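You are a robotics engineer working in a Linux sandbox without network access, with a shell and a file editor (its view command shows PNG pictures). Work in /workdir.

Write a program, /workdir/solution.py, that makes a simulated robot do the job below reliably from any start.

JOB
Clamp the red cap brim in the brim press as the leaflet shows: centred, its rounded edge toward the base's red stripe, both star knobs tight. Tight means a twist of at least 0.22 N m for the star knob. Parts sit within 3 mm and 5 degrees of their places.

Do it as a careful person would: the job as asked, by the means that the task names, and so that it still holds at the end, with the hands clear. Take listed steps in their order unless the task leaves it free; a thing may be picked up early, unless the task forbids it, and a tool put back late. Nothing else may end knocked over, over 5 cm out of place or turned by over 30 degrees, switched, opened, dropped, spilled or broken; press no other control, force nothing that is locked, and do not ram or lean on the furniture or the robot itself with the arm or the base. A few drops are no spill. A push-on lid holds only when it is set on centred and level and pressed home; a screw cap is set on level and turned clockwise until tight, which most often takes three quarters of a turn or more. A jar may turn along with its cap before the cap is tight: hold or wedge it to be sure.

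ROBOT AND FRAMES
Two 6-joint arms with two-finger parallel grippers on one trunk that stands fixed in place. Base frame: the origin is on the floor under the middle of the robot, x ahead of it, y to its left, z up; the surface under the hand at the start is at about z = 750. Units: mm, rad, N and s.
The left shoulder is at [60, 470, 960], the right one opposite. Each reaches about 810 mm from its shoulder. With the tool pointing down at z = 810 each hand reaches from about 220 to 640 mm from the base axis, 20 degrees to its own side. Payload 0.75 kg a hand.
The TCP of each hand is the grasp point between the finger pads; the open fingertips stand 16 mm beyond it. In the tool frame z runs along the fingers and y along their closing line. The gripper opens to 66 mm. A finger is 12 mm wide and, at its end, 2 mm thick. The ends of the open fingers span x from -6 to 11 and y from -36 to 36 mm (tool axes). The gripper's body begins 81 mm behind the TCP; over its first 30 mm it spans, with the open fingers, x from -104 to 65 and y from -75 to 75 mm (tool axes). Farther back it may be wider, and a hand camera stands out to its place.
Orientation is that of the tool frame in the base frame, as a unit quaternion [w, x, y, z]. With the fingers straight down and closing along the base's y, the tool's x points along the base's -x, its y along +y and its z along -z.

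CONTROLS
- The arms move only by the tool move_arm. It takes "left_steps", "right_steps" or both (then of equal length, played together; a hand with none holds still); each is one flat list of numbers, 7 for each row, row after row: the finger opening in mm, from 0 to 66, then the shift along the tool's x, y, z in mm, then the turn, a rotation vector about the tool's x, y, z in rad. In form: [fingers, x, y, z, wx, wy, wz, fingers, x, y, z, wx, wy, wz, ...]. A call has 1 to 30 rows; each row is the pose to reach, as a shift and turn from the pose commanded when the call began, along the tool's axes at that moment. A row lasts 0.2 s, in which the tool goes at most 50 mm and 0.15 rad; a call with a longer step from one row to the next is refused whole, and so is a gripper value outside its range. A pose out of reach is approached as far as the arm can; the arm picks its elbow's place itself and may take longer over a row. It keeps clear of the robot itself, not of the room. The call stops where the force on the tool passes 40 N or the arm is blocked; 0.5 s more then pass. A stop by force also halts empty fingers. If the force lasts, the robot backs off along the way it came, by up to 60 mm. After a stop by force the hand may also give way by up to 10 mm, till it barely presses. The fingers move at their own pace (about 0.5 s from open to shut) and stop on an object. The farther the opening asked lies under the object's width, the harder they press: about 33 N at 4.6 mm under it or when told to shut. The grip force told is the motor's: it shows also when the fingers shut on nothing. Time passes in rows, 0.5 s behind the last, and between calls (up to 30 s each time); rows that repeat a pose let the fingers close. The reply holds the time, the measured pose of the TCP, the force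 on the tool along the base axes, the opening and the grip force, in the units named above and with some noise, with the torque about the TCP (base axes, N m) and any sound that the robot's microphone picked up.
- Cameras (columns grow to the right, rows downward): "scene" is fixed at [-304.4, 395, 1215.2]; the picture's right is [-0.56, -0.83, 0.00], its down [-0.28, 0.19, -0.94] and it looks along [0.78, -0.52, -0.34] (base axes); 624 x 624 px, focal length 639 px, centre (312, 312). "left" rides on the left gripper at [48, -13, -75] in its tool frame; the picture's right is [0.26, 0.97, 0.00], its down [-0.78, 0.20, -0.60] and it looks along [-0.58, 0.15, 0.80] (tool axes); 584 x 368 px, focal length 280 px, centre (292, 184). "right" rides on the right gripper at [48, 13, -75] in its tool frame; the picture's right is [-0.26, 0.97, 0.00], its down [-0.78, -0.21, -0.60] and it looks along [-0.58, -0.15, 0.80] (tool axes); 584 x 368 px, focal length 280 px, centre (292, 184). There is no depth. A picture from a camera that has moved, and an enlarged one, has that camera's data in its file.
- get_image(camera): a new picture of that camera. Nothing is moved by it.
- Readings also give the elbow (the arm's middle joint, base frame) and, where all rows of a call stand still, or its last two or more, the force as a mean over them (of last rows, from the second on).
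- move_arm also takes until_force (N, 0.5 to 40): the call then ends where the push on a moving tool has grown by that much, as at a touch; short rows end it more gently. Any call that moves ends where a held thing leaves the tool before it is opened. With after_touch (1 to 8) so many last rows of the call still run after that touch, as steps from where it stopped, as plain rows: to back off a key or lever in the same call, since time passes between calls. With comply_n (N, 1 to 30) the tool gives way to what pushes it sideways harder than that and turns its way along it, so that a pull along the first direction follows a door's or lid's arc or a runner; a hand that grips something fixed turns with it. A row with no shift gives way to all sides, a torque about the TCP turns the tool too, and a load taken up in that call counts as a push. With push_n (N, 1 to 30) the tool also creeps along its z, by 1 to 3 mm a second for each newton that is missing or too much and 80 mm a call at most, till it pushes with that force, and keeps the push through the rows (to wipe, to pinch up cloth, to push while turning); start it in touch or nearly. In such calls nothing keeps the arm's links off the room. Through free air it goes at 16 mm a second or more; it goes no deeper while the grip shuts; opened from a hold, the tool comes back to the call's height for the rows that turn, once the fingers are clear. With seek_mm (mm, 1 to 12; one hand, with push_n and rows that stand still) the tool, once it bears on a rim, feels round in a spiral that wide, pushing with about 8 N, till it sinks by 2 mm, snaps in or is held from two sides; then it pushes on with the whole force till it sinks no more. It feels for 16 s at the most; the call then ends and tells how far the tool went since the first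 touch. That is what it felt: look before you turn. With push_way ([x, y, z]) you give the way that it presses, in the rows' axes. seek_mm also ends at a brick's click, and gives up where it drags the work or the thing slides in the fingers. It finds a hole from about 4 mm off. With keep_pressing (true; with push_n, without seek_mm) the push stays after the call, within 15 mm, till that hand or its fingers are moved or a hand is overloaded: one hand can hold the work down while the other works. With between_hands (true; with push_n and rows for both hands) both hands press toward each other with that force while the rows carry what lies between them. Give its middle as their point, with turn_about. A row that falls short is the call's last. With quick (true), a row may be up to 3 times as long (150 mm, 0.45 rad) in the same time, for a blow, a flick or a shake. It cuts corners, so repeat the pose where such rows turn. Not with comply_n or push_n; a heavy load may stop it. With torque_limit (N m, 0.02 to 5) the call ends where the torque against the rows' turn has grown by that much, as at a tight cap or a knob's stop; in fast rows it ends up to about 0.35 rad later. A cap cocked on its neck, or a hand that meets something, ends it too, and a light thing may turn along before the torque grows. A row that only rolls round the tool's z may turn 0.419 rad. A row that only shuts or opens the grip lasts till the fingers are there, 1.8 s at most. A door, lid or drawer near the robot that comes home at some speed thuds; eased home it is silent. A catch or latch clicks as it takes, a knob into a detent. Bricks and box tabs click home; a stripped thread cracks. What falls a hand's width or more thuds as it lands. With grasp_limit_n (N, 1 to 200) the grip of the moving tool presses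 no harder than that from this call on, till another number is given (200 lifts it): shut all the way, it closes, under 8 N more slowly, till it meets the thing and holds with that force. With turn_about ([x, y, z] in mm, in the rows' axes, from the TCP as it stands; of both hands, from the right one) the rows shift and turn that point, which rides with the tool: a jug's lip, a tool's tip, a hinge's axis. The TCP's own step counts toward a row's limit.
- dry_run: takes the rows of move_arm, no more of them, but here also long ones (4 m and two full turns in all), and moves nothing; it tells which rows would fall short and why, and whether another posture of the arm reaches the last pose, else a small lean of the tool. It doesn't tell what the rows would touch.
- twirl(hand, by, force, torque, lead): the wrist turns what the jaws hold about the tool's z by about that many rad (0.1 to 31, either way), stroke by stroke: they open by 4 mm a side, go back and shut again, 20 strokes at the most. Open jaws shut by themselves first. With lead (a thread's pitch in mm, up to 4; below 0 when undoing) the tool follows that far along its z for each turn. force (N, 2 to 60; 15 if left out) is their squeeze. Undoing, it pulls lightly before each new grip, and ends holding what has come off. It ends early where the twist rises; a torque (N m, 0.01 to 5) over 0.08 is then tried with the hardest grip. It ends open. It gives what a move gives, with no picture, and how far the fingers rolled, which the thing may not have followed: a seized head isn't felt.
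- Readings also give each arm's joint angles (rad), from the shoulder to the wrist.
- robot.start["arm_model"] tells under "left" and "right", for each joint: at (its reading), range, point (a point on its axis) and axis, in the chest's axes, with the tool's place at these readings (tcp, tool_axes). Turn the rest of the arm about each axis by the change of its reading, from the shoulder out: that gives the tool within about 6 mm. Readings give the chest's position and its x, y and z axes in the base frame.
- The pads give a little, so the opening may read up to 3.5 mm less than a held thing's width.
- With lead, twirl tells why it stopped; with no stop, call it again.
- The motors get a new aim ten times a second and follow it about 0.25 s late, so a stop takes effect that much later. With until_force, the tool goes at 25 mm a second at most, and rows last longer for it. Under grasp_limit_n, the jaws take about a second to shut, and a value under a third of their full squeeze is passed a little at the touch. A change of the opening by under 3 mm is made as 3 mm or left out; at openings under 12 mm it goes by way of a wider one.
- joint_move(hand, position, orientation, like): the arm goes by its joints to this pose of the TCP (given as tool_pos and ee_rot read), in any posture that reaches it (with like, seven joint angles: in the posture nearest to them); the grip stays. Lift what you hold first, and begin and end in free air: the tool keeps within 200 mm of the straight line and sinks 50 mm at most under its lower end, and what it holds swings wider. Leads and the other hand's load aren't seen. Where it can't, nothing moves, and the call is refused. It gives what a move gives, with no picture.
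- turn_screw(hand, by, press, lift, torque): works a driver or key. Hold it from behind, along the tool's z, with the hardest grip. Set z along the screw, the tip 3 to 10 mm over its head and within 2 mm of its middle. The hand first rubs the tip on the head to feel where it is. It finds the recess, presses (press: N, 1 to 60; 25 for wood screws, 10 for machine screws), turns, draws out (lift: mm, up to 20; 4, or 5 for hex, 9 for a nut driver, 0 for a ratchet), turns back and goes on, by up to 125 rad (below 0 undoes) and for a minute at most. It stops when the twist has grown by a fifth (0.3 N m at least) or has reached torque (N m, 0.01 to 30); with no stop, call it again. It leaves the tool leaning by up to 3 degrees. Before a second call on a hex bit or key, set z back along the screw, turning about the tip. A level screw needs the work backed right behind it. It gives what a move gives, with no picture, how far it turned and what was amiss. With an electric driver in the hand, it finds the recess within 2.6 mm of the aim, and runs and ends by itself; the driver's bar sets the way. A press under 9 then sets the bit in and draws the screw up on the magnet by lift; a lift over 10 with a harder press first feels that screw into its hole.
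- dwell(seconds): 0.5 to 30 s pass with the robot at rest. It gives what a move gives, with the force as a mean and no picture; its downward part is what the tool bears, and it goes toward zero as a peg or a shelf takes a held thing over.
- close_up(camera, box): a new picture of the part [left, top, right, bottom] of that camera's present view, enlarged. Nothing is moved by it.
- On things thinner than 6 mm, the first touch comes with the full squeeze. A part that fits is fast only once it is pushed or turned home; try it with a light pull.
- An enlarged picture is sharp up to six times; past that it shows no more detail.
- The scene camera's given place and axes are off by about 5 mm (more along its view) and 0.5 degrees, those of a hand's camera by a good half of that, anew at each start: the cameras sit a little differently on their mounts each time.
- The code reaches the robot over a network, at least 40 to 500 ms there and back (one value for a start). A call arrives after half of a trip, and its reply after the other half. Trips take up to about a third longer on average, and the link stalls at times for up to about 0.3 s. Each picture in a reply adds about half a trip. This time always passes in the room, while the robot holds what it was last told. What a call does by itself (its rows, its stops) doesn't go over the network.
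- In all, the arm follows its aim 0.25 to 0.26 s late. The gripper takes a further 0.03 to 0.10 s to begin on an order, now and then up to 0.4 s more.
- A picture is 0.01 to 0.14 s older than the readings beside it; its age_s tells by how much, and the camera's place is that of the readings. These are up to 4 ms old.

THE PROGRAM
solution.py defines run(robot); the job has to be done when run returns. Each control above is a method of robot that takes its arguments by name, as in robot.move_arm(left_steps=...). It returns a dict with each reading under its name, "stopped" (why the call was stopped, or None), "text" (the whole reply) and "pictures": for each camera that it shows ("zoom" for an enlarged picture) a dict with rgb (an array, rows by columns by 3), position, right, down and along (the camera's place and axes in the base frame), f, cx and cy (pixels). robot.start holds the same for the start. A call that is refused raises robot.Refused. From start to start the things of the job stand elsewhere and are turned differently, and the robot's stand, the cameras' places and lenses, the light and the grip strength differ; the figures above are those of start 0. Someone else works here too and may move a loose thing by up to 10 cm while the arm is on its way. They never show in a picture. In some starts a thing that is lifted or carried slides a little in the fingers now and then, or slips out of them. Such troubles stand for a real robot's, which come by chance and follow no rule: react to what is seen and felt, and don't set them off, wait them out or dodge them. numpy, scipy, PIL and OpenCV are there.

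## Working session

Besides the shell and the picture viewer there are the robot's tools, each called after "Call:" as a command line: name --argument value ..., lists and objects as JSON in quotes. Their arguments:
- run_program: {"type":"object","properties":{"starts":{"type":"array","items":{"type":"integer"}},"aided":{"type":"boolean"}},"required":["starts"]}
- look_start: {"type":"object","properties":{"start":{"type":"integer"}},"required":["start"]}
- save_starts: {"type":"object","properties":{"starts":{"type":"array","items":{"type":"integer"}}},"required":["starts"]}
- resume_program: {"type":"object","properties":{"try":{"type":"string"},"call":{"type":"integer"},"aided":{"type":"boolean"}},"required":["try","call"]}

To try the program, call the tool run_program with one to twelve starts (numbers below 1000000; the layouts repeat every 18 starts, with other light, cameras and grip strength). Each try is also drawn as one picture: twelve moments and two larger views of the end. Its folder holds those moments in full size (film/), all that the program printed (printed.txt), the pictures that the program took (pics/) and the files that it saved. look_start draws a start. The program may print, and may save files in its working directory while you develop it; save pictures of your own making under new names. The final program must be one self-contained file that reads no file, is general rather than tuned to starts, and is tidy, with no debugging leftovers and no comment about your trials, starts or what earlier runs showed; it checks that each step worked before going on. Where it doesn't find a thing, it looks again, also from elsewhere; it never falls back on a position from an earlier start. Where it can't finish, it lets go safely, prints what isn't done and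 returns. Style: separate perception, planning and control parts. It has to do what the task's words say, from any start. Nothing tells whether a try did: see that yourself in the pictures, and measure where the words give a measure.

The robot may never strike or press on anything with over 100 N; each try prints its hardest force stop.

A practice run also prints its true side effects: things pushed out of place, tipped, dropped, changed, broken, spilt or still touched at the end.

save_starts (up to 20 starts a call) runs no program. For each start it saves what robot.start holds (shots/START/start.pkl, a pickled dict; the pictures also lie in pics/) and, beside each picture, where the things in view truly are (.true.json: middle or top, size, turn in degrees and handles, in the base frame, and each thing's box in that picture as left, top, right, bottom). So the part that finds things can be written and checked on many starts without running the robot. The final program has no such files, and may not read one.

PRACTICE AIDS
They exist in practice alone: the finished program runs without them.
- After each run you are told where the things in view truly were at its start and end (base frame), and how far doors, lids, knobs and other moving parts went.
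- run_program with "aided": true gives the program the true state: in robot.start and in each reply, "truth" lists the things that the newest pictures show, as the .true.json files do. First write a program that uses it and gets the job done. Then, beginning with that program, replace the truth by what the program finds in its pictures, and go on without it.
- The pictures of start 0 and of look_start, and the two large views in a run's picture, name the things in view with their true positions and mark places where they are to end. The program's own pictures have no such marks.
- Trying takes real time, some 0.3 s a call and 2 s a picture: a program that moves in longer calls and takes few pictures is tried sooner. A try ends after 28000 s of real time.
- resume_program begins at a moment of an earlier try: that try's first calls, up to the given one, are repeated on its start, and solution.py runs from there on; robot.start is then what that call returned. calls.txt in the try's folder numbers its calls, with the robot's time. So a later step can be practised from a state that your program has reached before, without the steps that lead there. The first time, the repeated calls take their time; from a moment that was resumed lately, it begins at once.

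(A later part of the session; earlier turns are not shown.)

View /workdir/runs/032_start244/film.png

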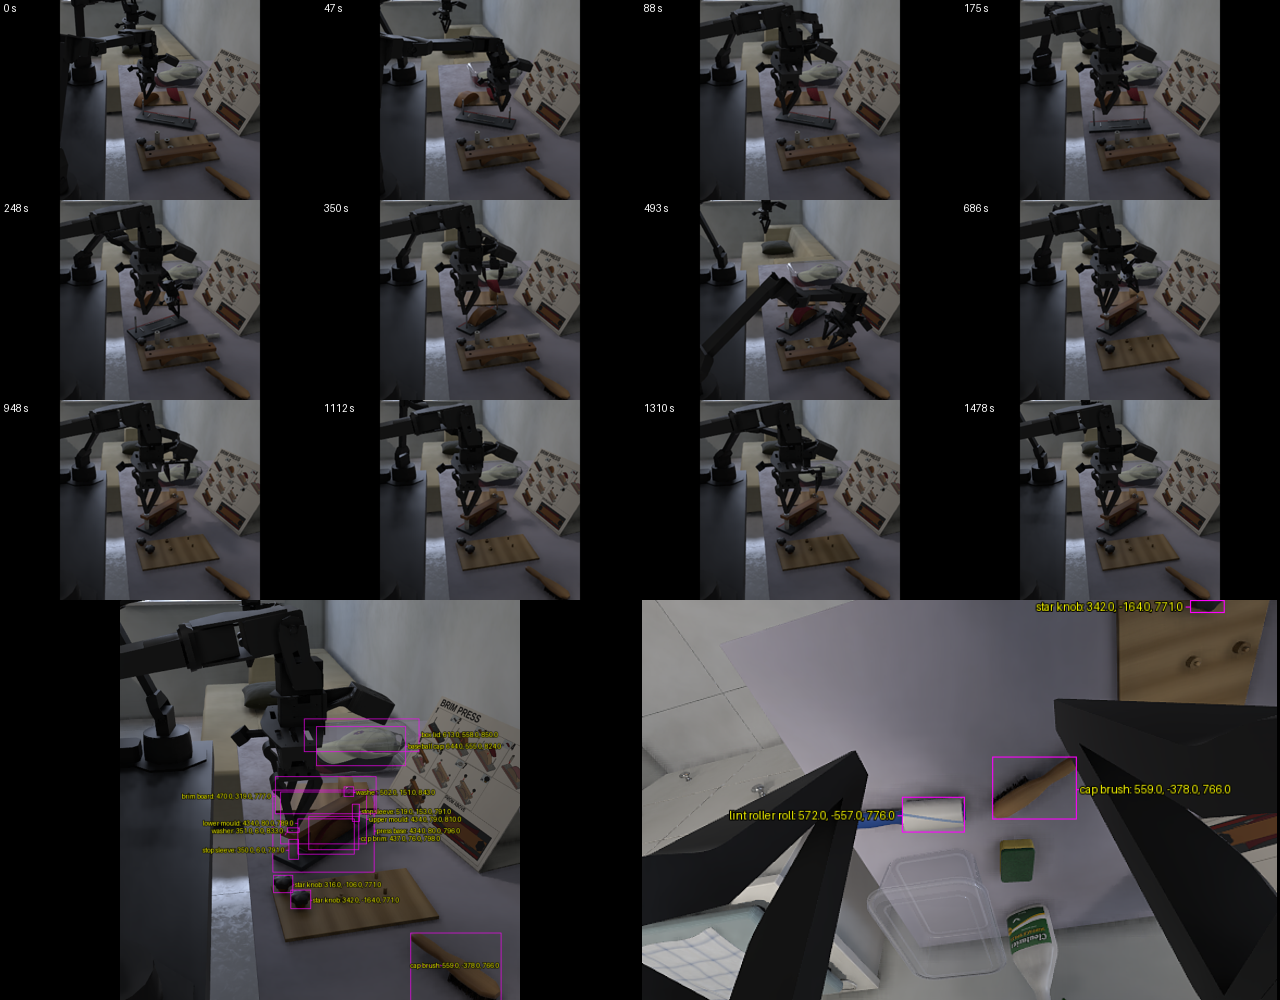

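View /workdir/runs/032_start260/film.png

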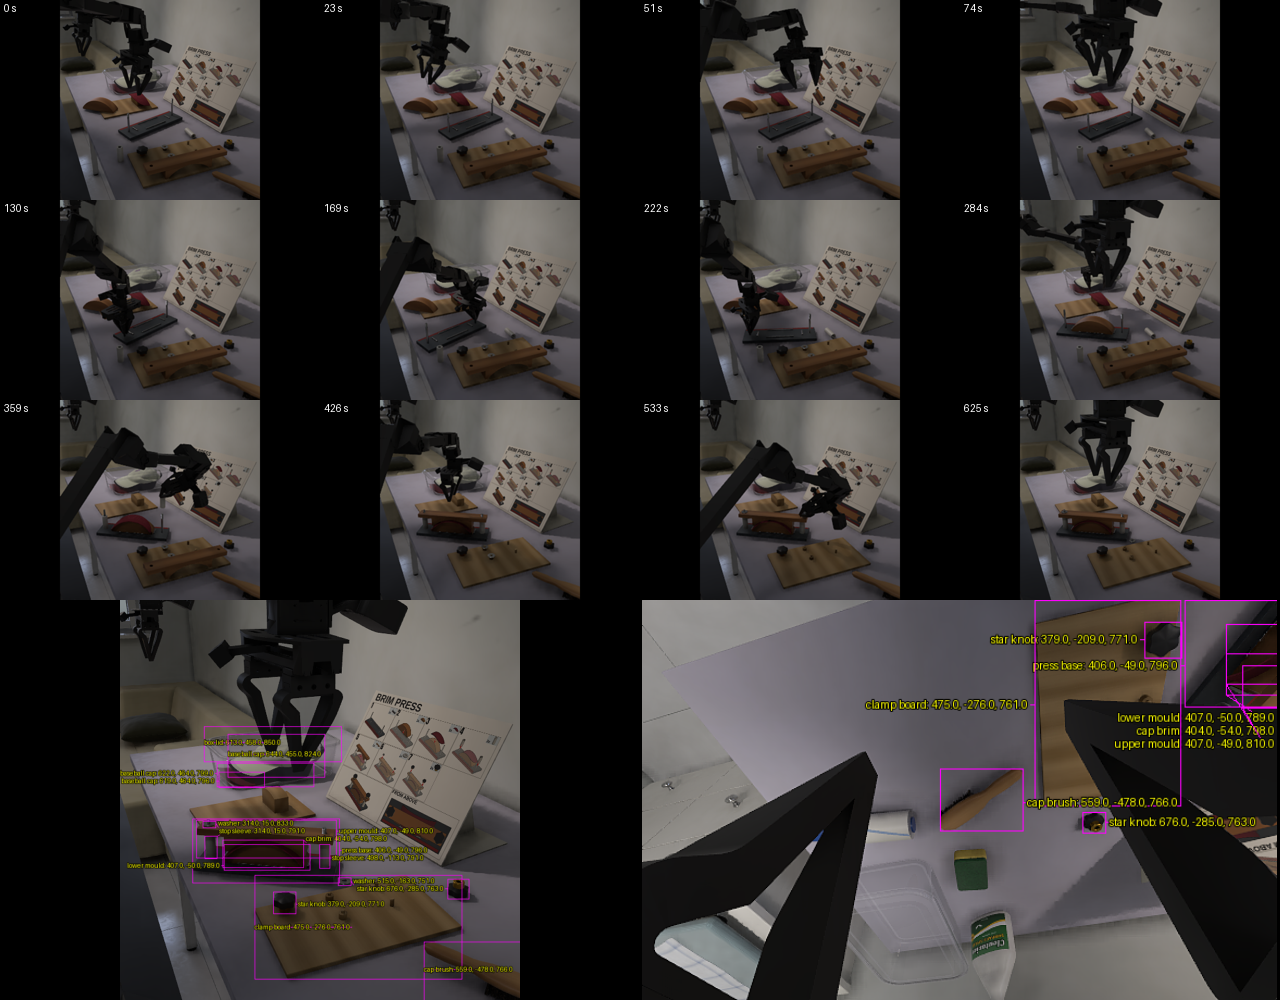

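```bash
cd /workdir && sed -n 255,320p runs/032_start260/calls.txt | cut -c1-220; ls runs/032_start260/pics | tail -40 | tr '\n' ' '; cat dev/log.py; cat dev/rp.py; cat dev/x_job.py
```

```text
255 509.3 s get_image
256 512.2 s move_arm
257 514.1 s joint_move
258 520.5 s move_arm
259 520.6 s get_image
260 523.4 s move_arm
261 525.0 s move_arm
262 525.1 s get_image
263 528.3 s move_arm
264 529.9 s move_arm
265 530.0 s get_image
266 533.1 s move_arm
267 534.7 s move_arm
268 534.8 s get_image
269 537.9 s move_arm
270 539.5 s move_arm
271 539.6 s get_image
272 542.7 s move_arm
273 544.4 s move_arm
274 544.5 s get_image
275 547.6 s move_arm
276 549.2 s move_arm
277 549.3 s get_image
278 552.2 s move_arm
279 553.8 s move_arm
280 554.0 s get_image
281 557.0 s move_arm
282 558.7 s move_arm
283 558.8 s get_image
284 561.7 s move_arm
285 563.4 s move_arm
286 563.5 s get_image
287 567.0 s move_arm
288 568.6 s move_arm
289 568.7 s get_image
290 572.0 s move_arm
291 573.7 s move_arm
292 573.8 s get_image
293 576.9 s move_arm
294 578.5 s move_arm
295 578.6 s get_image
296 582.0 s move_arm
297 583.7 s move_arm
298 583.8 s get_image
299 586.9 s move_arm
300 588.5 s move_arm
301 588.7 s get_image
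302 592.1 s move_arm
303 593.7 s move_arm
304 593.8 s get_image
305 597.2 s move_arm
306 598.8 s move_arm
307 598.9 s get_image
308 602.2 s move_arm
309 603.8 s move_arm
310 603.9 s get_image
311 607.3 s move_arm
312 608.9 s move_arm
313 610.8 s move_arm
314 616.9 s move_arm
315 618.6 s move_arm
316 620.8 s move_arm
317 621.7 s joint_move
318 625.1 s move_arm
288_right.json 288_right.png 291_right.json 291_right.png 295_right.json 295_right.png 298_right.json 298_right.png 301_right.json 301_right.png 305_right.json 305_right.png 308_right.json 308_right.png 311_right.json 311_right.png 314_right.json 314_right.png 317_right.json 317_right.png 320_right.json 320_right.png 324_right.json 324_right.png 327_right.json 327_right.png 330_right.json 330_right.png 333_right.json 333_right.png 336_right.json 336_right.png 339_right.json 339_right.png 343_right.json 343_right.png 346_right.json 346_right.png 349_right.json 349_right.png import pickle as _pickle, time as _time
class Log:
    def __init__(s,robot):
        s.r=robot;s.start=robot.start;s.Refused=robot.Refused;s.log=[('start',{},s.strip(robot.start),None)];s.tag=None
    def strip(s,r):
        r=dict(r);r['pictures']={k:{a:b for a,b in p.items() if a!='rgb'} for k,p in r['pictures'].items()};return r
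    def __getattr__(s,n):
        def f(**k):
            try: r=getattr(s.r,n)(**k)
            except s.Refused as e:
                s.log.append((n,k,{'refused':str(e),'pictures':{}},s.tag)); raise
            s.log.append((n,k,s.strip(r),s.tag)); return r
        return f
    def save(s): _pickle.dump(s.log,open('log.pkl','wb'))
"""replay(run, until): the job as it stood when call `until` was about to be made (logged replies, from the last checkpoint)"""
from dv import *
import sol
KINDS={k.name:k for k in (BASE,BRIM_BOARD,CLAMP_BOARD,LEAFLET,LOWER,UPPER,BRIM,SLEEVE,WASHER,KNOB)}
class Halt(BaseException): pass
class Replay:
    class Refused(Exception): pass
    def __init__(s,log,i,until): s.log,s.i,s.until=log,i,until;s.start=s.reply(0)
    def reply(s,i):
        r=dict(s.log[i][2]);r['pictures']={c:dict(p,rgb=rgb(p)) for c,p in r['pictures'].items()};return r
    def __getattr__(s,n):
        def f(**k):
            s.i+=1
            if s.i>=s.until or s.i>=len(s.log): raise Halt
            if s.log[s.i][0]!=n: print('DIVERGED at',s.i,n,s.log[s.i][0]);raise Halt
            if 'refused' in s.log[s.i][2]: raise s.Refused(s.log[s.i][2]['refused'])
            return s.reply(s.i)
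        return f
_look=Eyes.look
def look(s,c):
    v=_look(s,c);v.n=s.link.robot.i;VIEWS[v.n]=v;return v
Eyes.look=look;VIEWS={}
def checkpoint(run,n,until=10**6):
    run=glob.glob('/workdir/runs/'+run)[0];log=load(run)
    cks={int(f.split('ck_')[1].split('_')[0]):f for f in sorted(glob.glob(run+'/ck_*'),reverse=True)};k=max([k for k in cks if k<=n],default=0)
    robot=Replay(log,k,until)
    if not k: return Job(robot),''
    class U(pickle.Unpickler):
        def persistent_load(s,i): return robot if i=='robot' else getattr(sol,i[4:]) if i[:4]=='cls:' else KINDS.get(i)
    return U(open(cks[k],'rb')).load(),cks[k]
def replay(run,until,n=None):
    job,f=checkpoint(run,until-1 if n is None else n,until)
    if f: job.survey=lambda:None
    if f and 'place_base' not in f:
        first=[True];pb=job.place_base
        job.place_base=lambda:(first.pop() if first else pb())
    try: job.work()
    except (Halt,Trouble): pass
    return job
def fit_picture(eyes,v,t,scale=2):
    """matched rim points green, unmatched red"""
    f=eyes.measure(v,t);o=Outline(t.kind,f.pose,Sight(v,np.eye(4),eyes.sight(v,t).solids),700);o.keep(v.is_free(o.pixels));o.place(f.pose)
    slack=max(1,.25*np.median(o.scale));miss,clear=v.edges_near(o.pixels,o.normals,slack)
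    im=cv2.resize((255*(v.rgb/np.quantile(v.rgb,.98)).clip(0,1)**.8).astype('uint8'),None,fx=scale,fy=scale,interpolation=cv2.INTER_CUBIC)
    for p,r,m,c in zip((o.pixels+.5)*scale,o.rim,miss,clear):
        if r: cv2.circle(im,(int(p[0]),int(p[1])),1,(255,0,0) if c==0 else (0,255,0) if abs(m)<.9*slack else (255,255,0) if m>0 else (0,120,255),-1)
    print(t.kind.name,f.points,round(f.match,2),'faint',v.faint);return im
import os as _os, traceback as _tb, sys as _sys
_KINDS={k.name:k for k in (BASE,BRIM_BOARD,CLAMP_BOARD,LEAFLET,LOWER,UPPER,BRIM,SLEEVE,WASHER,KNOB)}
_trace=open('trace.txt','w');_R=[None];_T0=_time.time()
def tr(*a): print('[%d %.0fs]'%(len(_R[0].log)-1+_R[0].base,_R[0].clock()),*a,file=_trace,flush=True)
def _clock(s): return next((e[2]['clock'] for e in s.log[::-1] if 'clock' in e[2]),0)
Log.clock=_clock;Log.base=0
_print=print
def print(*a,**k):
    if 'file' in k: return _print(*a,**k)
    tr('PRINT',*a)
    if not str(a[0]).startswith('  '): _print(str(len(_R[0].log)-1+_R[0].base),*[str(x)[:150] for x in a])
class _P(_pickle.Pickler):
    def persistent_id(s,o):
        if isinstance(o,Kind): return o.name if o.name in _KINDS else 'finger'
        if isinstance(o,Log): return 'robot'
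        if isinstance(o,type) and globals().get(o.__name__) is o and o.__module__==Job.__module__: return 'cls:'+o.__name__
        if isinstance(o,View) and not getattr(o,'blank',False): return 'view'
class _U(_pickle.Unpickler):
    def persistent_load(s,i): return _R[0] if i=='robot' else globals()[i[4:]] if i[:4]=='cls:' else _KINDS.get(i)
def _ck(job,name):
    for v in job.worker.blanks.values(): v.blank=True;v.maps={}
    _P(open('ck_%d_%s.pkl'%(len(_R[0].log)-1+_R[0].base,name),'wb')).dump(job)
def _overlay(eyes,v):
    im=np.clip(v.rgb*1.3,0,255).astype('uint8')
    for t in eyes.world.things:
        T=eyes.world.pose(t,v.joints)
        if not v.may_show(t.kind.mesh,inv(eyes.world.camera(v))@T) or t.kind is LEAFLET: continue
        o=Outline(t.kind,T,eyes.sight(v,t),500);ok=v.is_free(o.pixels)
        for (x,y),r in zip(o.pixels[ok]+.5,o.rim[ok]): im[int(y),int(x)]=(0,255,0) if r else (0,255,255)
    return im
_dig,_mea,_look=Eyes.digest,Eyes.measure,Eyes.look;_fits=[]
def _measure(s,v,t,*a,**k):
    f=_mea(s,v,t,*a,**k)
    if f.points>=20: _fits.append('%s%d'%(t.kind.name.split()[0][:4] if t.kind not in(BRIM_BOARD,CLAMP_BOARD) else 'B',100*f.match))
    return f
def _lk(s,c):
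    v=_look(s,c);v.n=len(_R[0].log)-1+_R[0].base;return v
def _digest(s,v,*a,**k):
    _fits.clear();out=_dig(s,v,*a,**k);tr('see',v.camera,v.n,*_fits)
    im=_overlay(s,v);cv2.putText(im,str(v.n),(4,16),0,.55,(255,255,0));cv2.imwrite('obs_%d.jpg'%v.n,im[...,::-1],[1,93]);return out
Eyes.digest,Eyes.measure,Eyes.look=_digest,_measure,_lk
_cand=Eyes.candidates
def _candidates(s,k,v,a,n,*b,**kw):
    C=_cand(s,k,v,a,n,*b,**kw);tr('cand',k.name,*['%d@%s'%(100*c[0],k.middle_at(c[1]).round().astype(int).tolist()) for c in C[:n+1]]);return C
Eyes.candidates=_candidates
_fol=Arm.follow
def _follow(s,path,*a,**k):
    _fol(s,path,*a,**k);g=s.world.tool(s.hand,path[-1]);t=s.tool
    tr('  at',s.hand,t[:3,3].round(1),'miss',(t-g)[:3,3].round(1),'tilt %.0f'%np.degrees(np.arccos(-t[2,2])),'F',s.reading('ft_force'),'op',s.reading('opening'))
Arm.follow=_follow
def _wrap(cls,n):
    f=getattr(cls,n)
    def g(s,*a,**k):
        tr(n.upper(),*[x.kind.name if isinstance(x,(Thing,Seat)) else x if isinstance(x,(str,float,int)) else np.round(x).tolist() if np.size(x)<4 else '' for x in a if not isinstance(x,Kind)])
        if cls is Job and n in('fill','place_base','finish'): _ck(s,n+(a[0].kind.name.split()[0] if a else ''))
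        return f(s,*a,**k)
    setattr(cls,n,g)
for _c,_n in((Job,'fill place_base check_brim inspect'),(Worker,'take set_down let_go drag tighten refind centre draw_clear roll_over'),(Arm,'')):
    for _m in _n.split():
        if hasattr(_c,_m): _wrap(_c,_m)
np.set_printoptions(suppress=True,linewidth=200)
def run(robot):
    robot=_R[0]=Log(robot)
    try:
        if 'scene' not in robot.start['pictures'] or robot.start.get('clock',0)>1:
            f=min(open('/workdir/dev/resume.txt').read().split(),key=lambda f:abs(_U(open(f,'rb')).load().worker.link.reply['clock']-robot.start['clock']));robot.base=int(f.split('ck_')[1].split('_')[0]);job=_U(open(f,'rb')).load();job.worker.link.reply=dict(job.worker.link.reply,**{k:v for k,v in robot.start.items() if k!='pictures'})
            Job.survey=lambda s:None;job.worker.link.arms=job.worker.arms
            if 'place_base' not in f: Job.place_base=lambda s:None
        else: job=Job(robot)
        try: job.work()
        except Trouble as e: print('Giving up:',e)
        job.leave();print('undone',[s.kind.name for s in job.seats if not s.done])
    except Exception:
        t=_tb.format_exc();tr(t);_print(t[-130:])
    finally:
        tr('END real %.0f'%(_time.time()-_T0));robot.save()
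_miss=Job.miss
def _m(s,t,seat):
    m=s.offset(t,seat);tr('PRINT','   miss',t.kind.name,m[:3].round(1),np.degrees(m[3:]).round(1));return _miss(s,t,seat)
Job.miss=_m
_stroke,_dt=Worker.stroke,Worker.draw_tight
def _st(s,h,seat,*a,**k):
    arm=s.arms[h];q=arm.q[5];out=_stroke(s,h,seat,*a,**k)
    tr('PRINT','   stroke',out,round(arm.q[5]-q,2),round(arm.twist,2),arm.tool[:3,3].round(1),arm.reading('ft_force'),arm.reading('opening'));return out
def _d(s,h,idle):
    arm=s.arms[h];q=arm.q[5];out=_dt(s,h,idle);tr('PRINT','   twist',out,round(arm.twist,2),round(idle,2),round(arm.q[5]-q,2));return out
Worker.stroke,Worker.draw_tight=_st,_d
```

```bash
cd /workdir && cat src/50_planning.py
```

```text
# ======================================================================================
# Planning: what is in the way, and how the arms get past it
# ======================================================================================

def finger_points(*openings):
    """Points along the fingers' long edges and faces."""
    levels = np.array(FINGER_TIP + FINGER_ROOT)[::-1]
    z = np.array([16, 12, 7, 1, -6, -15, -25, -36, -50, -66])
    back, front, inner, outer = (np.interp(z, levels[:, 0], column) for column in levels.T[1:])
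    edges = [(back, inner), (front, inner), (back, outer), (front, outer), ((back + front) / 2, outer)]
    return np.vstack([np.c_[x, side * (y + opening / 2), z][:10 if i == 0 else 2]
                      for i, opening in enumerate(openings) for x, y in edges for side in (1, -1)])


# Centres of 12 mm balls that fill out the near side of the gripper's body and its cameras.
BODY_POINTS = np.array([(x, y, -93) for x in np.linspace(-92, 53, 8) for y in np.linspace(-63, 63, 7)]
                       + [(x, y, z) for x, z in ((-120, -125), (-120, -150), (55, -125)) for y in (-25, 0, 25)]
                       + [(0, y, z) for y in (-45, 45) for z in (-130, -170, -210)])


class Terrain:
    """The heights of all that stands on the table. Where it was not seen to be bare, it counts as cluttered."""

    CLUTTER = 90.0
    MARGINS = ((0, 12), (2, 16), (4, 22), (8, 30), (16, 36), (28, 44))   # of fingers and of BODY_POINTS

    def __init__(self, world, known, edge, without=None):
        self.heights = np.full(TABLE_GRID.shape, TABLE, np.float32)
        for thing in world.things:
            if thing is not without and thing.parent not in HANDS:
                points = carry(world.pose(thing), thing.kind.cloud)
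                np.maximum.at(self.heights, TABLE_GRID.index(points), points[:, 2].astype(np.float32))
        self.heights = cv2.morphologyEx(self.heights, cv2.MORPH_CLOSE, np.ones((3, 3), np.uint8))
        x = TABLE_GRID.point(*np.indices(known.shape))[..., 0]
        cluttered = ~known & ((x < STAND_FRONT) | (x > edge + 16))
        self.heights[cluttered] = np.maximum(self.heights[cluttered], TABLE + self.CLUTTER)
        self.known, self.maps = known, {}

    def grown(self, margin):
        if margin not in self.maps:
            self.maps[margin] = cv2.dilate(self.heights, disc(margin / TABLE_GRID.cell)) + margin - 1.5
        return self.maps[margin]

    def room(self, tools, near_points):
        """How many of the margins the gripper keeps at each pose; `near_points` ride with the tool."""
        if len(tools) > 1000:
            return np.concatenate([self.room(part, near_points) for part in np.array_split(tools, 4)])
        tools, kept = tools.astype(np.float32), True
        for points, margins in zip((near_points, BODY_POINTS), zip(*self.MARGINS)):
            points = carry(tools, points.astype(np.float32))
            cells = np.ravel_multi_index(TABLE_GRID.index(points), TABLE_GRID.shape)
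            kept = kept & np.array([(points[..., 2] > self.grown(m).ravel()[cells]).all(-1) for m in margins])
        return kept.sum(0)

    @cached_property
    def free_radius(self):
        """How far each cell lies from the nearest step in height."""
        steps = cv2.morphologyEx(self.heights, cv2.MORPH_GRADIENT, np.ones((3, 3), np.uint8)) > 1.5
        flat = self.known & ~steps & (self.heights < TABLE + BOARD_TOP + 2)
        return ndimage.distance_transform_edt(flat) * TABLE_GRID.cell


class Reach:
    """What one arm can reach, and by which way."""

    def __init__(self, world, hand):
        self.world, self.hand, self.model = world, hand, world.arms[hand]

    @property
    def shoulder(self):
        return carry(self.world.stand(self.hand), self.model.shoulder[None])[0]

    def strain(self, tools):
        """What each tool pose costs the arm: little in mid range, infinite beyond it."""
        q = self.world.joints_for(self.hand, tools)
        bends = q[..., [2, 4]]
        fine = ((q > self.model.low + 0.12) & (q < self.model.high - 0.12)).all(-1) & (bends > 0.28).all(-1)
        return np.where(fine, 16 * (np.maximum(0.62 - bends, 0) ** 2).sum(-1) + 0.08 * q[..., 5] ** 2, np.inf)

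    def raised(self, tool, heights):
        """The pose raised by each height, and drawn in where the arm is too short for that."""
        tools = shift(z=heights) @ tool
        wrist = carry(tools, np.array([[0, 0, -self.model.lengths[2]]]))[..., 0, :] - self.shoulder
        longest = max(0.975 * self.model.lengths[:2].sum(), norm(wrist[0]))
        excess = np.maximum(norm(wrist[:, :2]) - np.sqrt(np.maximum(longest ** 2 - wrist[:, 2] ** 2, 0)), 0)
        return shift(*(-excess[:, None] * unit(wrist[:, :2])).T) @ tools

    def backed(self, tool, distance, terrain, near_points):
        """The pose drawn back along the fingers, or raised where there is no room or reach for that."""
        way = tool @ shift(z=-np.linspace(0, distance, 12))
        room = terrain.room(way, near_points)
        if np.isfinite(self.strain(way[-1])) and room[-1] >= 3 and room.min() >= np.clip(room[0], 2, 4):
            return way[-1]
        return self.raised(tool, np.array([0, distance]))[1]

    def line(self, start, end):
        """Joint readings that take the tool straight from one pose to another."""
        twist = offset(start, end)
        shares = np.linspace(0, 1, 2 + int(norm(twist[:3]) / 12))[1:, None]
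        return self.checked(self.world.joints_for(self.hand, start @ nudge(shares * twist)))

    def checked(self, path):
        if not ((path > self.model.low + 0.03) & (path < self.model.high - 0.03)).all():
            raise Trouble(f"the way leads out of the {self.hand} arm's reach")
        return path

    def route(self, goal, terrain, near_points):
        """Joint readings up, across and down to a tool pose, as low as leaves good room."""
        ends, options = (self.world.pose(self.hand), goal), []
        for level in min(end[2, 3] for end in ends) + np.array([0, 25, 50, 75, 100, 130, 160, 200, 250]):
            lifts = [self.raised(end, np.linspace(0, max(level - end[2, 3], 0), 5)) for end in ends]
            up, down = self.world.joints_for(self.hand, np.array(lifts))
            path = np.vstack([up[1:], down[::-1]])
            if ((path > self.model.low + 0.03) & (path < self.model.high - 0.03)).all():
                across = self.world.tool(self.hand, np.linspace(up[-1], down[-1], 60))
                options.append((terrain.room(across, near_points).min(), -level, path))
        room, _, path = max(options, key=lambda option: option[:2], default=(0, 0, None))
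        if room < 3:
            raise Trouble(f"the {self.hand} arm finds no clear way")
        return path

    def viewpoints(self, view, points, need, count, terrain=None):
        """Tool poses whose pictures, masked like `view`, cover the points according to need."""
        x, y, z, yaw, lean = (a.ravel() for a in np.meshgrid(
            np.arange(240, 530, 70), self.shoulder[1] - np.sign(self.shoulder[1]) * np.arange(0, 560, 60),
            [TABLE + 260] + [TABLE + 170] * (terrain is not None), np.arange(12) * WHOLE / 12, [-0.5, -0.25, 0, 0.3]))
        tools = shift(x, y, z) @ tool_down(yaw, lean)
        tools = tools[self.strain(tools) < 0.7]
        if terrain:
            tools = tools[terrain.room(tools, finger_points(WIDE_OPEN)) == len(terrain.MARGINS)]
        shown = np.vstack([view.shows(carry(part, points), 250 if terrain else 400).astype(np.float32)
                           for part in np.array_split(inv(tools @ self.world.mount(self.hand)), 20)])
        chosen = []
        for _ in range(count):
            best = np.argmax(shown @ need)
            chosen.append(tools[best])
            need = need * (1 - 0.5 * shown[best])
            shown[norm(tools[:, :3, 3] - tools[best, :3, 3]) < 80] *= 0.7
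            shown[best] = 0
        return chosen


# ======================================================================================
# Planning: grasps, and places to change them
# ======================================================================================

@dataclass(eq=False)
class Seat:
    """A place for a thing: its pose in `parent`, and heights above that pose."""
    kind: Kind
    local: np.ndarray
    entry: float = 0.0      # where it may first touch on the way down
    drop: float = 1.0       # where it is let go
    parent: Thing = None
    thing: Thing = None     # what sits there
    done: bool = False

    @property
    def on_stud(self):
        return self.parent is not None and self.kind not in (LOWER, BRIM)

    def probes(self):
        """The seat, then places on a spiral round it at which to feel for its mouth."""
        count = np.arange(18 if self.parent and self.kind is not BRIM else 3)
        radius = 0.85 * np.sqrt(count) * (len(count) > 3)
        along, across = (1.4, 0.7) if self.kind.grip.spins == 2 else (1, 1)
        steps = shift(along * radius * np.cos(2.4 * count), across * radius * np.sin(2.4 * count))
        return [replace(self, local=self.local @ step) for step in steps @ turn_z(0.003 * radius * np.sin(1.7 * count))]


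class Errand:
    """The cheapest way to get a thing to its seat, putting it down for a new grasp where need be."""

    ROOM_COSTS = np.array([np.inf, 5, 2, 0.7, 0, 0, 0])
    RISE, LIFTS = 25.0, (0, 2, 4, 7)
    TIP = 1.15              # rad by which a mould is rolled to pass its balance

    def __init__(self, world, reaches, terrain, thing, seat):
        self.world, self.reaches, self.terrain, self.thing, self.seat = world, reaches, terrain, thing, seat
        self.kind, self.grip = thing.kind, thing.kind.grip
        self.fingers = finger_points(self.grip.opening, self.grip.width + 6)

    def costs(self, poses, holds, rise, most_slant=0.16):
        """For each hand, pose, twin and hold, the cost of having the tool there and `rise` above."""
        local = (self.kind.twins[:, None] @ holds).reshape(-1, 4, 4)
        down, slant = -poses[:, 2, :3] @ local[:, :3, 2].T, np.abs(poses[:, 2, :3] @ local[:, :3, 1].T)
        i, j = np.nonzero((down > 0.55) & (slant < np.maximum(slant.min(1, keepdims=True) + 0.05, most_slant)))
        tools = poses[i] @ local[j]
        cost = np.array([np.maximum(reach.strain(tools), reach.strain(shift(z=rise) @ tools))
                         for reach in self.reaches.values()]) + 3 * np.arccos(np.minimum(down[i, j], 1)) ** 2
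        reached = np.isfinite(cost).any(0)
        cost[:, reached] += self.ROOM_COSTS[self.terrain.room(tools[reached], self.fingers)]
        out = np.full((len(HANDS),) + down.shape, np.inf)
        out[:, i, j] = cost + 6 * slant[i, j]
        return out.reshape(len(HANDS), len(poses), -1, len(holds))

    def seat_costs(self, seat, holds):
        """As `costs`, at a seat. A knob goes on its stud only when held along the tool's axis."""
        T = shift(z=seat.drop + 1) @ self.world.pose(seat.parent) @ seat.local
        cost = self.costs(T[None], holds, max(seat.entry - seat.drop, 0) + self.RISE)[:, 0]
        if self.kind is KNOB and seat.parent:
            star = carry(inv(holds), np.array([[0, 0, self.grip.station]]))[:, 0]
            cost[..., (holds[:, 2, 2] > -np.cos(0.1)) | (np.abs(star[:, 0]) > 2.5)] = np.inf
        return cost

    @cached_property
    def stopovers(self):
        """Resting poses on free, flat places. Beyond the boards, clear things could stand unseen."""
        grid, free = TABLE_GRID, self.terrain.free_radius.copy()
        cells = grid.point(*np.indices(grid.shape))
        free[np.min([norm(cells - reach.shoulder[:2]) for reach in self.reaches.values()], 0) > 600] = 0
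        sides = [self.world.all(board)[0].local[1, 3] for board in (BRIM_BOARD, CLAMP_BOARD)]
        free[(cells[..., 1] < min(sides) - 70) | (cells[..., 1] > max(sides) + 70)] = 0
        poses = []
        while len(poses) < 400 and free.max() > 32:
            best = np.unravel_index(np.argmax(np.minimum(free, 60) - np.abs(cells[..., 1] - self.midway) / 10
                                              - 100 * (free <= 32)), grid.shape)
            free[norm(cells - cells[best]) < 45] = 0
            for roll, period in self.kind.rests[:{KNOB: 3, SLEEVE: 2}.get(self.kind, 1)]:
                yaws = np.arange(0, period - 0.01, WHOLE / 12) if roll or self.grip.spins < 3 else np.zeros(1)
                poses += list(self.kind.resting(roll, yaws, *cells[best], self.terrain.heights[best]))
        poses = np.reshape(poses, (-1, 4, 4))
        return poses[self.terrain.free_radius[grid.index(carry(poses, self.kind.surface[0]))].min(1) > 10]

    @property
    def midway(self):
        return self.world.pose(self.seat.parent)[1, 3]

    @cached_property
    def tables(self):
        """The cost of each hand and hold at each stopover, and the cost of going on from each."""
        holds, fees = self.grip.holds
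        at = self.costs(shift(z=1) @ self.stopovers, holds, self.RISE).min(2)
        togo = self.seat_costs(self.seat, holds).min(1)
        bother = self.grip.bother + 2 * (self.kind is WASHER) * (self.stopovers[:, 2, 3] < TABLE + 4)   # grey on grey
        for _ in range(2):
            onward = (at + (togo + fees)[:, None]).min((0, 2)) + bother
            togo = np.minimum(togo, (at + onward[:, None]).min(1, initial=np.inf))
        return togo, onward

    def grasp(self, shunned=()):
        """The hand, and the tool's pose in the thing's axes, with which to take it up; None if it is hemmed in."""
        holds, fees = self.grip.holds
        T = self.world.pose(self.thing)
        level = turn_z(np.arctan2(-T[2, 0], T[2, 1]) * (self.grip.spins > 2 and abs(T[2, 2]) < 0.95))
        points = carry(T, self.kind.surface[0])
        sunk = np.clip(self.terrain.heights[TABLE_GRID.index(points)].min() - points[:, 2].min(), 0, 5)
        here = self.costs((shift(z=sunk) @ T @ level)[None], holds, self.RISE, 0.5)[:, 0] + fees
        if np.isinf(here.min()):
            return None
        local = level @ self.kind.twins[:, None] @ holds
        for tool in shunned:
            here += 3 * (norm(offset(tool, T @ local.reshape(-1, 4, 4)) / np.repeat([25, 0.4], 3)) < 1
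                         ).reshape(local.shape[:2])
        total = here + self.seat_costs(self.seat, holds).min(1)[:, None]
        if total.min() > here.min() + self.grip.bother + 1:
            total = here + self.tables[0][:, None]
        if np.isinf(total.min()):
            raise Trouble(f"no hand can bring the {self.kind.name} to its place")
        hand, twin, hold = np.unravel_index(total.argmin(), total.shape)
        return HANDS[hand], local[twin, hold]

    def effort(self, tools, fingers):
        """For each hand, the cost of having the tool at these poses."""
        room = self.terrain.room(tools.reshape(-1, 4, 4), fingers).reshape(tools.shape[:-2])
        return np.array([np.maximum(reach.strain(tools), reach.strain(shift(z=self.RISE) @ tools))
                         for reach in self.reaches.values()]) + self.ROOM_COSTS[room]

    def rollover(self):
        """For a mould that has fallen over: a hand, a hold, the opening, and the pose from which it tips back."""
        T = self.world.pose(self.thing)
        roll = np.copysign(HALF if T[2, 2] < -0.7 else QUARTER, T[2, 1])
        section = carry(turn_x(roll), self.kind.cloud[np.abs(self.kind.cloud[:, 0]) < 6])
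        (_, left, _), (_, right, top) = section.min(0), section.max(0)
        yaw, tilt = (a.ravel() for a in np.meshgrid((0, HALF), np.linspace(-0.5, 0.5, 5)))
        holds = turn_x(-roll) @ shift(0, (left + right) / 2, top) @ tool_down(yaw, tilt) @ shift(-3, 0, -6)
        opening = min(right - left + 36, WIDE_OPEN)
        tipped = self.kind.twins @ self.kind.resting(roll - np.copysign(self.TIP, roll), 0, 0, 0, np.c_[[1, 7, 18]])
        poses = self.stopovers[:, None, None] @ tipped
        cost = self.effort(poses[..., None, :, :] @ holds, finger_points(opening))
        cost += np.minimum(self.tables[1], 100)[:, None, None, None] + tipped[..., 2, 3, None]
        cost = cost.reshape(len(HANDS), -1, len(holds)) + self.effort(T @ holds, finger_points(opening))[:, None]
        if np.isinf(cost.min(initial=np.inf)):
            raise Trouble(f"no hand can turn the {self.kind.name} upright")
        hand, place, hold = np.unravel_index((cost + 3 * tilt ** 2).argmin(), cost.shape)
        return HANDS[hand], holds[hold], opening, poses.reshape(-1, 4, 4)[place]

    def pinch(self):
        """For a thing that is hemmed in: a hand, a hold that leans sideways to clear the obstacle, and the way out."""
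        T, rolls = self.world.pose(self.thing), np.array([-0.45, -0.35, -0.25, 0.25, 0.35, 0.45])
        yaw, roll, tilt = (a.ravel() for a in np.meshgrid(np.arange(2) * HALF, rolls, np.linspace(-0.5, 0.5, 7)))
        local = shift(z=self.grip.station) @ turn_x(roll) @ tool_down(yaw, tilt) @ shift(-3, 0, -6)
        cost = self.effort(T @ local, self.fingers) + 10 * roll ** 2 + 3 * tilt ** 2
        hand, best = np.unravel_index(cost.argmin(), cost.shape)
        if np.isinf(cost.min()):
            raise Trouble(f"no hand can take hold of the {self.kind.name}")
        return HANDS[hand], local[best], -np.sign(roll[best]) * self.RISE * unit(T[:2, 1])

    def destination(self, aside=False):
        """The seat or a stopover, so turned and with such a drop that the thing can be let go there as it is held."""
        hand, holds = HANDS.index(self.thing.parent), inv(self.thing.local)[None]
        options = [(np.inf, None, 0)]
        for lift in self.LIFTS:
            if not aside and self.seat.drop + lift <= self.seat.entry - 2:
                seat = replace(self.seat, drop=self.seat.drop + lift)
                cost = self.seat_costs(seat, holds)[hand, :, 0] + lift
                options.append((cost.min(), seat, cost.argmin()))
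        if min(option[0] for option in options) > self.grip.bother + 1 and len(self.stopovers):
            for lift in self.LIFTS:
                cost = self.costs(shift(z=1 + lift) @ self.stopovers, holds, self.RISE)[hand, :, :, 0]
                cost += np.minimum(self.tables[1], 100)[:, None] + lift
                best, twin = np.unravel_index(cost.argmin(), cost.shape)
                options.append((cost.min(), Seat(self.kind, self.stopovers[best], drop=1 + lift), twin))
        _, seat, twin = min(options, key=lambda option: option[0])
        if seat is None:
            raise Trouble(f"the {self.kind.name} cannot be set down as it is held")
        return replace(seat, local=seat.local @ self.kind.twins[twin])


# ======================================================================================
# Planning: a place for the base
# ======================================================================================

class BasePlanner:
    """The base is too heavy to lift, but slides when drawn by a stud. States are (x, y, yaw)."""

    UPRIGHT_REACH, DRAG_REACH = 560.0, 640.0   # from the shoulder, with the tool upright and leant
    GYRATION, STEP = 111.0, 12.0
    HEIGHT, OPENING, LEAD = 42.0, 36.0, 25.0   # of the grip on the stud; how far the command runs ahead
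    RIM = np.array([(x, y, 0) for x in np.linspace(-135, 135, 9) for y in (-42, 0, 42) if y or abs(x) == 135])

    def __init__(self, world, reaches, terrain, seats):
        self.world, self.reaches, self.terrain, self.seats = world, reaches, terrain, seats
        self.shoulders = np.array([reach.shoulder[:2] for reach in reaches.values()])
        self.gap = ndimage.distance_transform_edt(terrain.known & (terrain.heights < TABLE + 2)) * TABLE_GRID.cell

    @staticmethod
    def lever(states, x):
        return np.asarray(x)[..., None] * np.stack([np.cos(states[:, 2]), np.sin(states[:, 2])], -1)

    @classmethod
    def drawn(cls, states, stud, step):
        """The states after a stud was drawn by a short step."""
        lever = cls.lever(states, stud)
        turn = (lever[:, 0] * step[:, 1] - lever[:, 1] * step[:, 0]) / (STUD_X ** 2 + cls.GYRATION ** 2)
        states = states + np.c_[lever + step, turn]
        return states - np.c_[cls.lever(states, stud), 0 * turn]

    def clearance(self, states):
        return self.gap[TABLE_GRID.index(carry(shift(*states.T[:2]) @ turn_z(states[:, 2]), self.RIM))].min(1)

    def awkwardness(self, states):
        """How far the tools would have to lean at the seats, and how many things would change hands."""
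        total = np.maximum(25 - self.clearance(states), 0) / 15
        backs = inv(shift(*states.T[:2]) @ turn_z(states[:, 2]))
        for thing in (thing for thing in self.world.things if thing.kind in (SLEEVE, KNOB) and not thing.parent):
            local = carry(backs, thing.kind.middle_at(thing.local)[None])[:, 0, :2]
            total += np.maximum(75 - norm(np.maximum(np.abs(local) - (130, 30), 0)), 0) / 15
        for seat in self.seats:
            ways = states[:, :2] + self.lever(states, seat.local[0, 3]) - self.shoulders[:, None]
            along = np.abs((ways * self.lever(states, 1)).sum(-1)) if seat.kind.grip.spins < 3 else norm(ways)
            with np.errstate(invalid="ignore"):
                beyond = along - np.sqrt(self.UPRIGHT_REACH ** 2 - norm(ways) ** 2 + along ** 2 + 1e-6)
            beyond = np.nan_to_num(beyond, nan=500)
            cost = (np.maximum(beyond + 25, 0) / 25) ** 2 if seat.kind is KNOB else (np.maximum(beyond, 0) / 90) ** 2
            cost += np.maximum(beyond - (10 if seat.kind is KNOB else 110), 0)
            places = [self.world.pose(thing)[:2, 3] for thing in self.world.all(seat.kind)]
            own = norm(self.shoulders - np.mean(places, 0)).argmin()
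            change = seat.kind.grip.bother if seat.kind.small else 30   # there is seldom room to put a large thing
            total += np.minimum(cost[own], cost[1 - own] + change)
        return total

    def drags(self, start, fee):
        """First drags (stud's x, shift) of the best plans of up to three drags, each costing `fee`; None is to stay."""
        states, spent, firsts = start[None], np.zeros(1), np.zeros((1, 3))
        tightest = min(self.clearance(states)[0] - 2, 8)
        plans = [(self.awkwardness(states), firsts)]
        for depth in range(3):
            index, stud, way = (a.ravel() for a in np.meshgrid(
                np.arange(len(states)), (-STUD_X, STUD_X), np.arange(24) * WHOLE / 24))
            states, spent, firsts, found = states[index], spent[index] + fee, firsts[index], []
            step = self.STEP * np.c_[np.cos(way), np.sin(way)]
            hands = np.ones((len(states), len(HANDS)), bool)
            for count in range(1, 22):
                hands &= norm((states[:, :2] + self.lever(states, stud))[:, None] - self.shoulders) < self.DRAG_REACH
                states = self.drawn(states, stud, step)
                gap = self.clearance(states)
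                spent = spent + self.STEP / 200 + (np.maximum(22 - gap, 0) / 25) ** 2
                firsts = firsts if depth else np.c_[stud, count * step]
                fine = (gap >= tightest) & hands.any(1)
                states, spent, firsts, stud, step, hands = (a[fine] for a in (states, spent, firsts, stud, step, hands))
                found += [(states, spent, firsts)] * (count > 2)
            states, spent, firsts = (np.concatenate(parts) for parts in zip(*found))
            order = np.argsort(spent)
            order = order[np.unique(np.round(states[order] / (8, 8, 0.06)), axis=0, return_index=True)[1]]
            states, spent, firsts = states[order], spent[order], firsts[order]
            plans.append((spent + self.awkwardness(states), firsts))
            order = np.unique(np.r_[np.argsort(plans[-1][0])[:100], np.arange(0, len(spent), len(spent) // 250 + 1)])
            states, spent, firsts = states[order], spent[order], firsts[order]
        totals, firsts = (np.concatenate(parts) for parts in zip(*plans))
        order = np.argsort(totals)
        order = order[np.sort(np.unique(firsts[order], axis=0, return_index=True)[1])]
        return [(first[0], first[1:]) if first[0] else None for first in firsts[order[:40]]]

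    def hold(self, base, stud, step):
        """The hand, and the tool's pose in the base's axes, that pushes the stud with a pad; or None."""
        yaw, lean = (a.ravel() for a in np.meshgrid(np.arange(36) * WHOLE / 36, np.arange(-0.6, 0.61, 0.1)))
        local = shift(stud, 0, self.HEIGHT) @ tool_down(yaw, lean) @ shift(-2, 0, -4)
        tools = self.world.pose(base) @ local
        askew = np.arccos(np.minimum(np.abs(tools[:, :2, 1] @ unit(step)), 1))
        cost = np.where(askew < 0.8, 3 * askew ** 2 + 3 * lean ** 2, np.inf)
        for share in (0, 0.5, 1):
            cost += Errand.ROOM_COSTS[self.terrain.room(shift(*share * step) @ tools, finger_points(self.OPENING))]
        moves = (shift(), shift(z=75), shift(*(step + self.LEAD * unit(step))), shift(*step, 75))
        cost = cost + [np.max([reach.strain(move @ tools) for move in moves], 0) for reach in self.reaches.values()]
        hand, best = np.unravel_index(cost.argmin(), cost.shape)
        return (HANDS[hand], local[best]) if np.isfinite(cost.min()) else None

    def next_drag(self, base, fee):
        """The hand, hold, stud and shift of the best drag that can be done; None if it had best stay."""
        for drag in self.drags(state_of(self.world.pose(base)), fee):
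            if drag is None:
                break
            if hold := self.hold(base, *drag):
                return *hold, *drag
        return None


def state_of(T):
    return np.r_[T[:2, 3], heading(T[:3, 0])]
```

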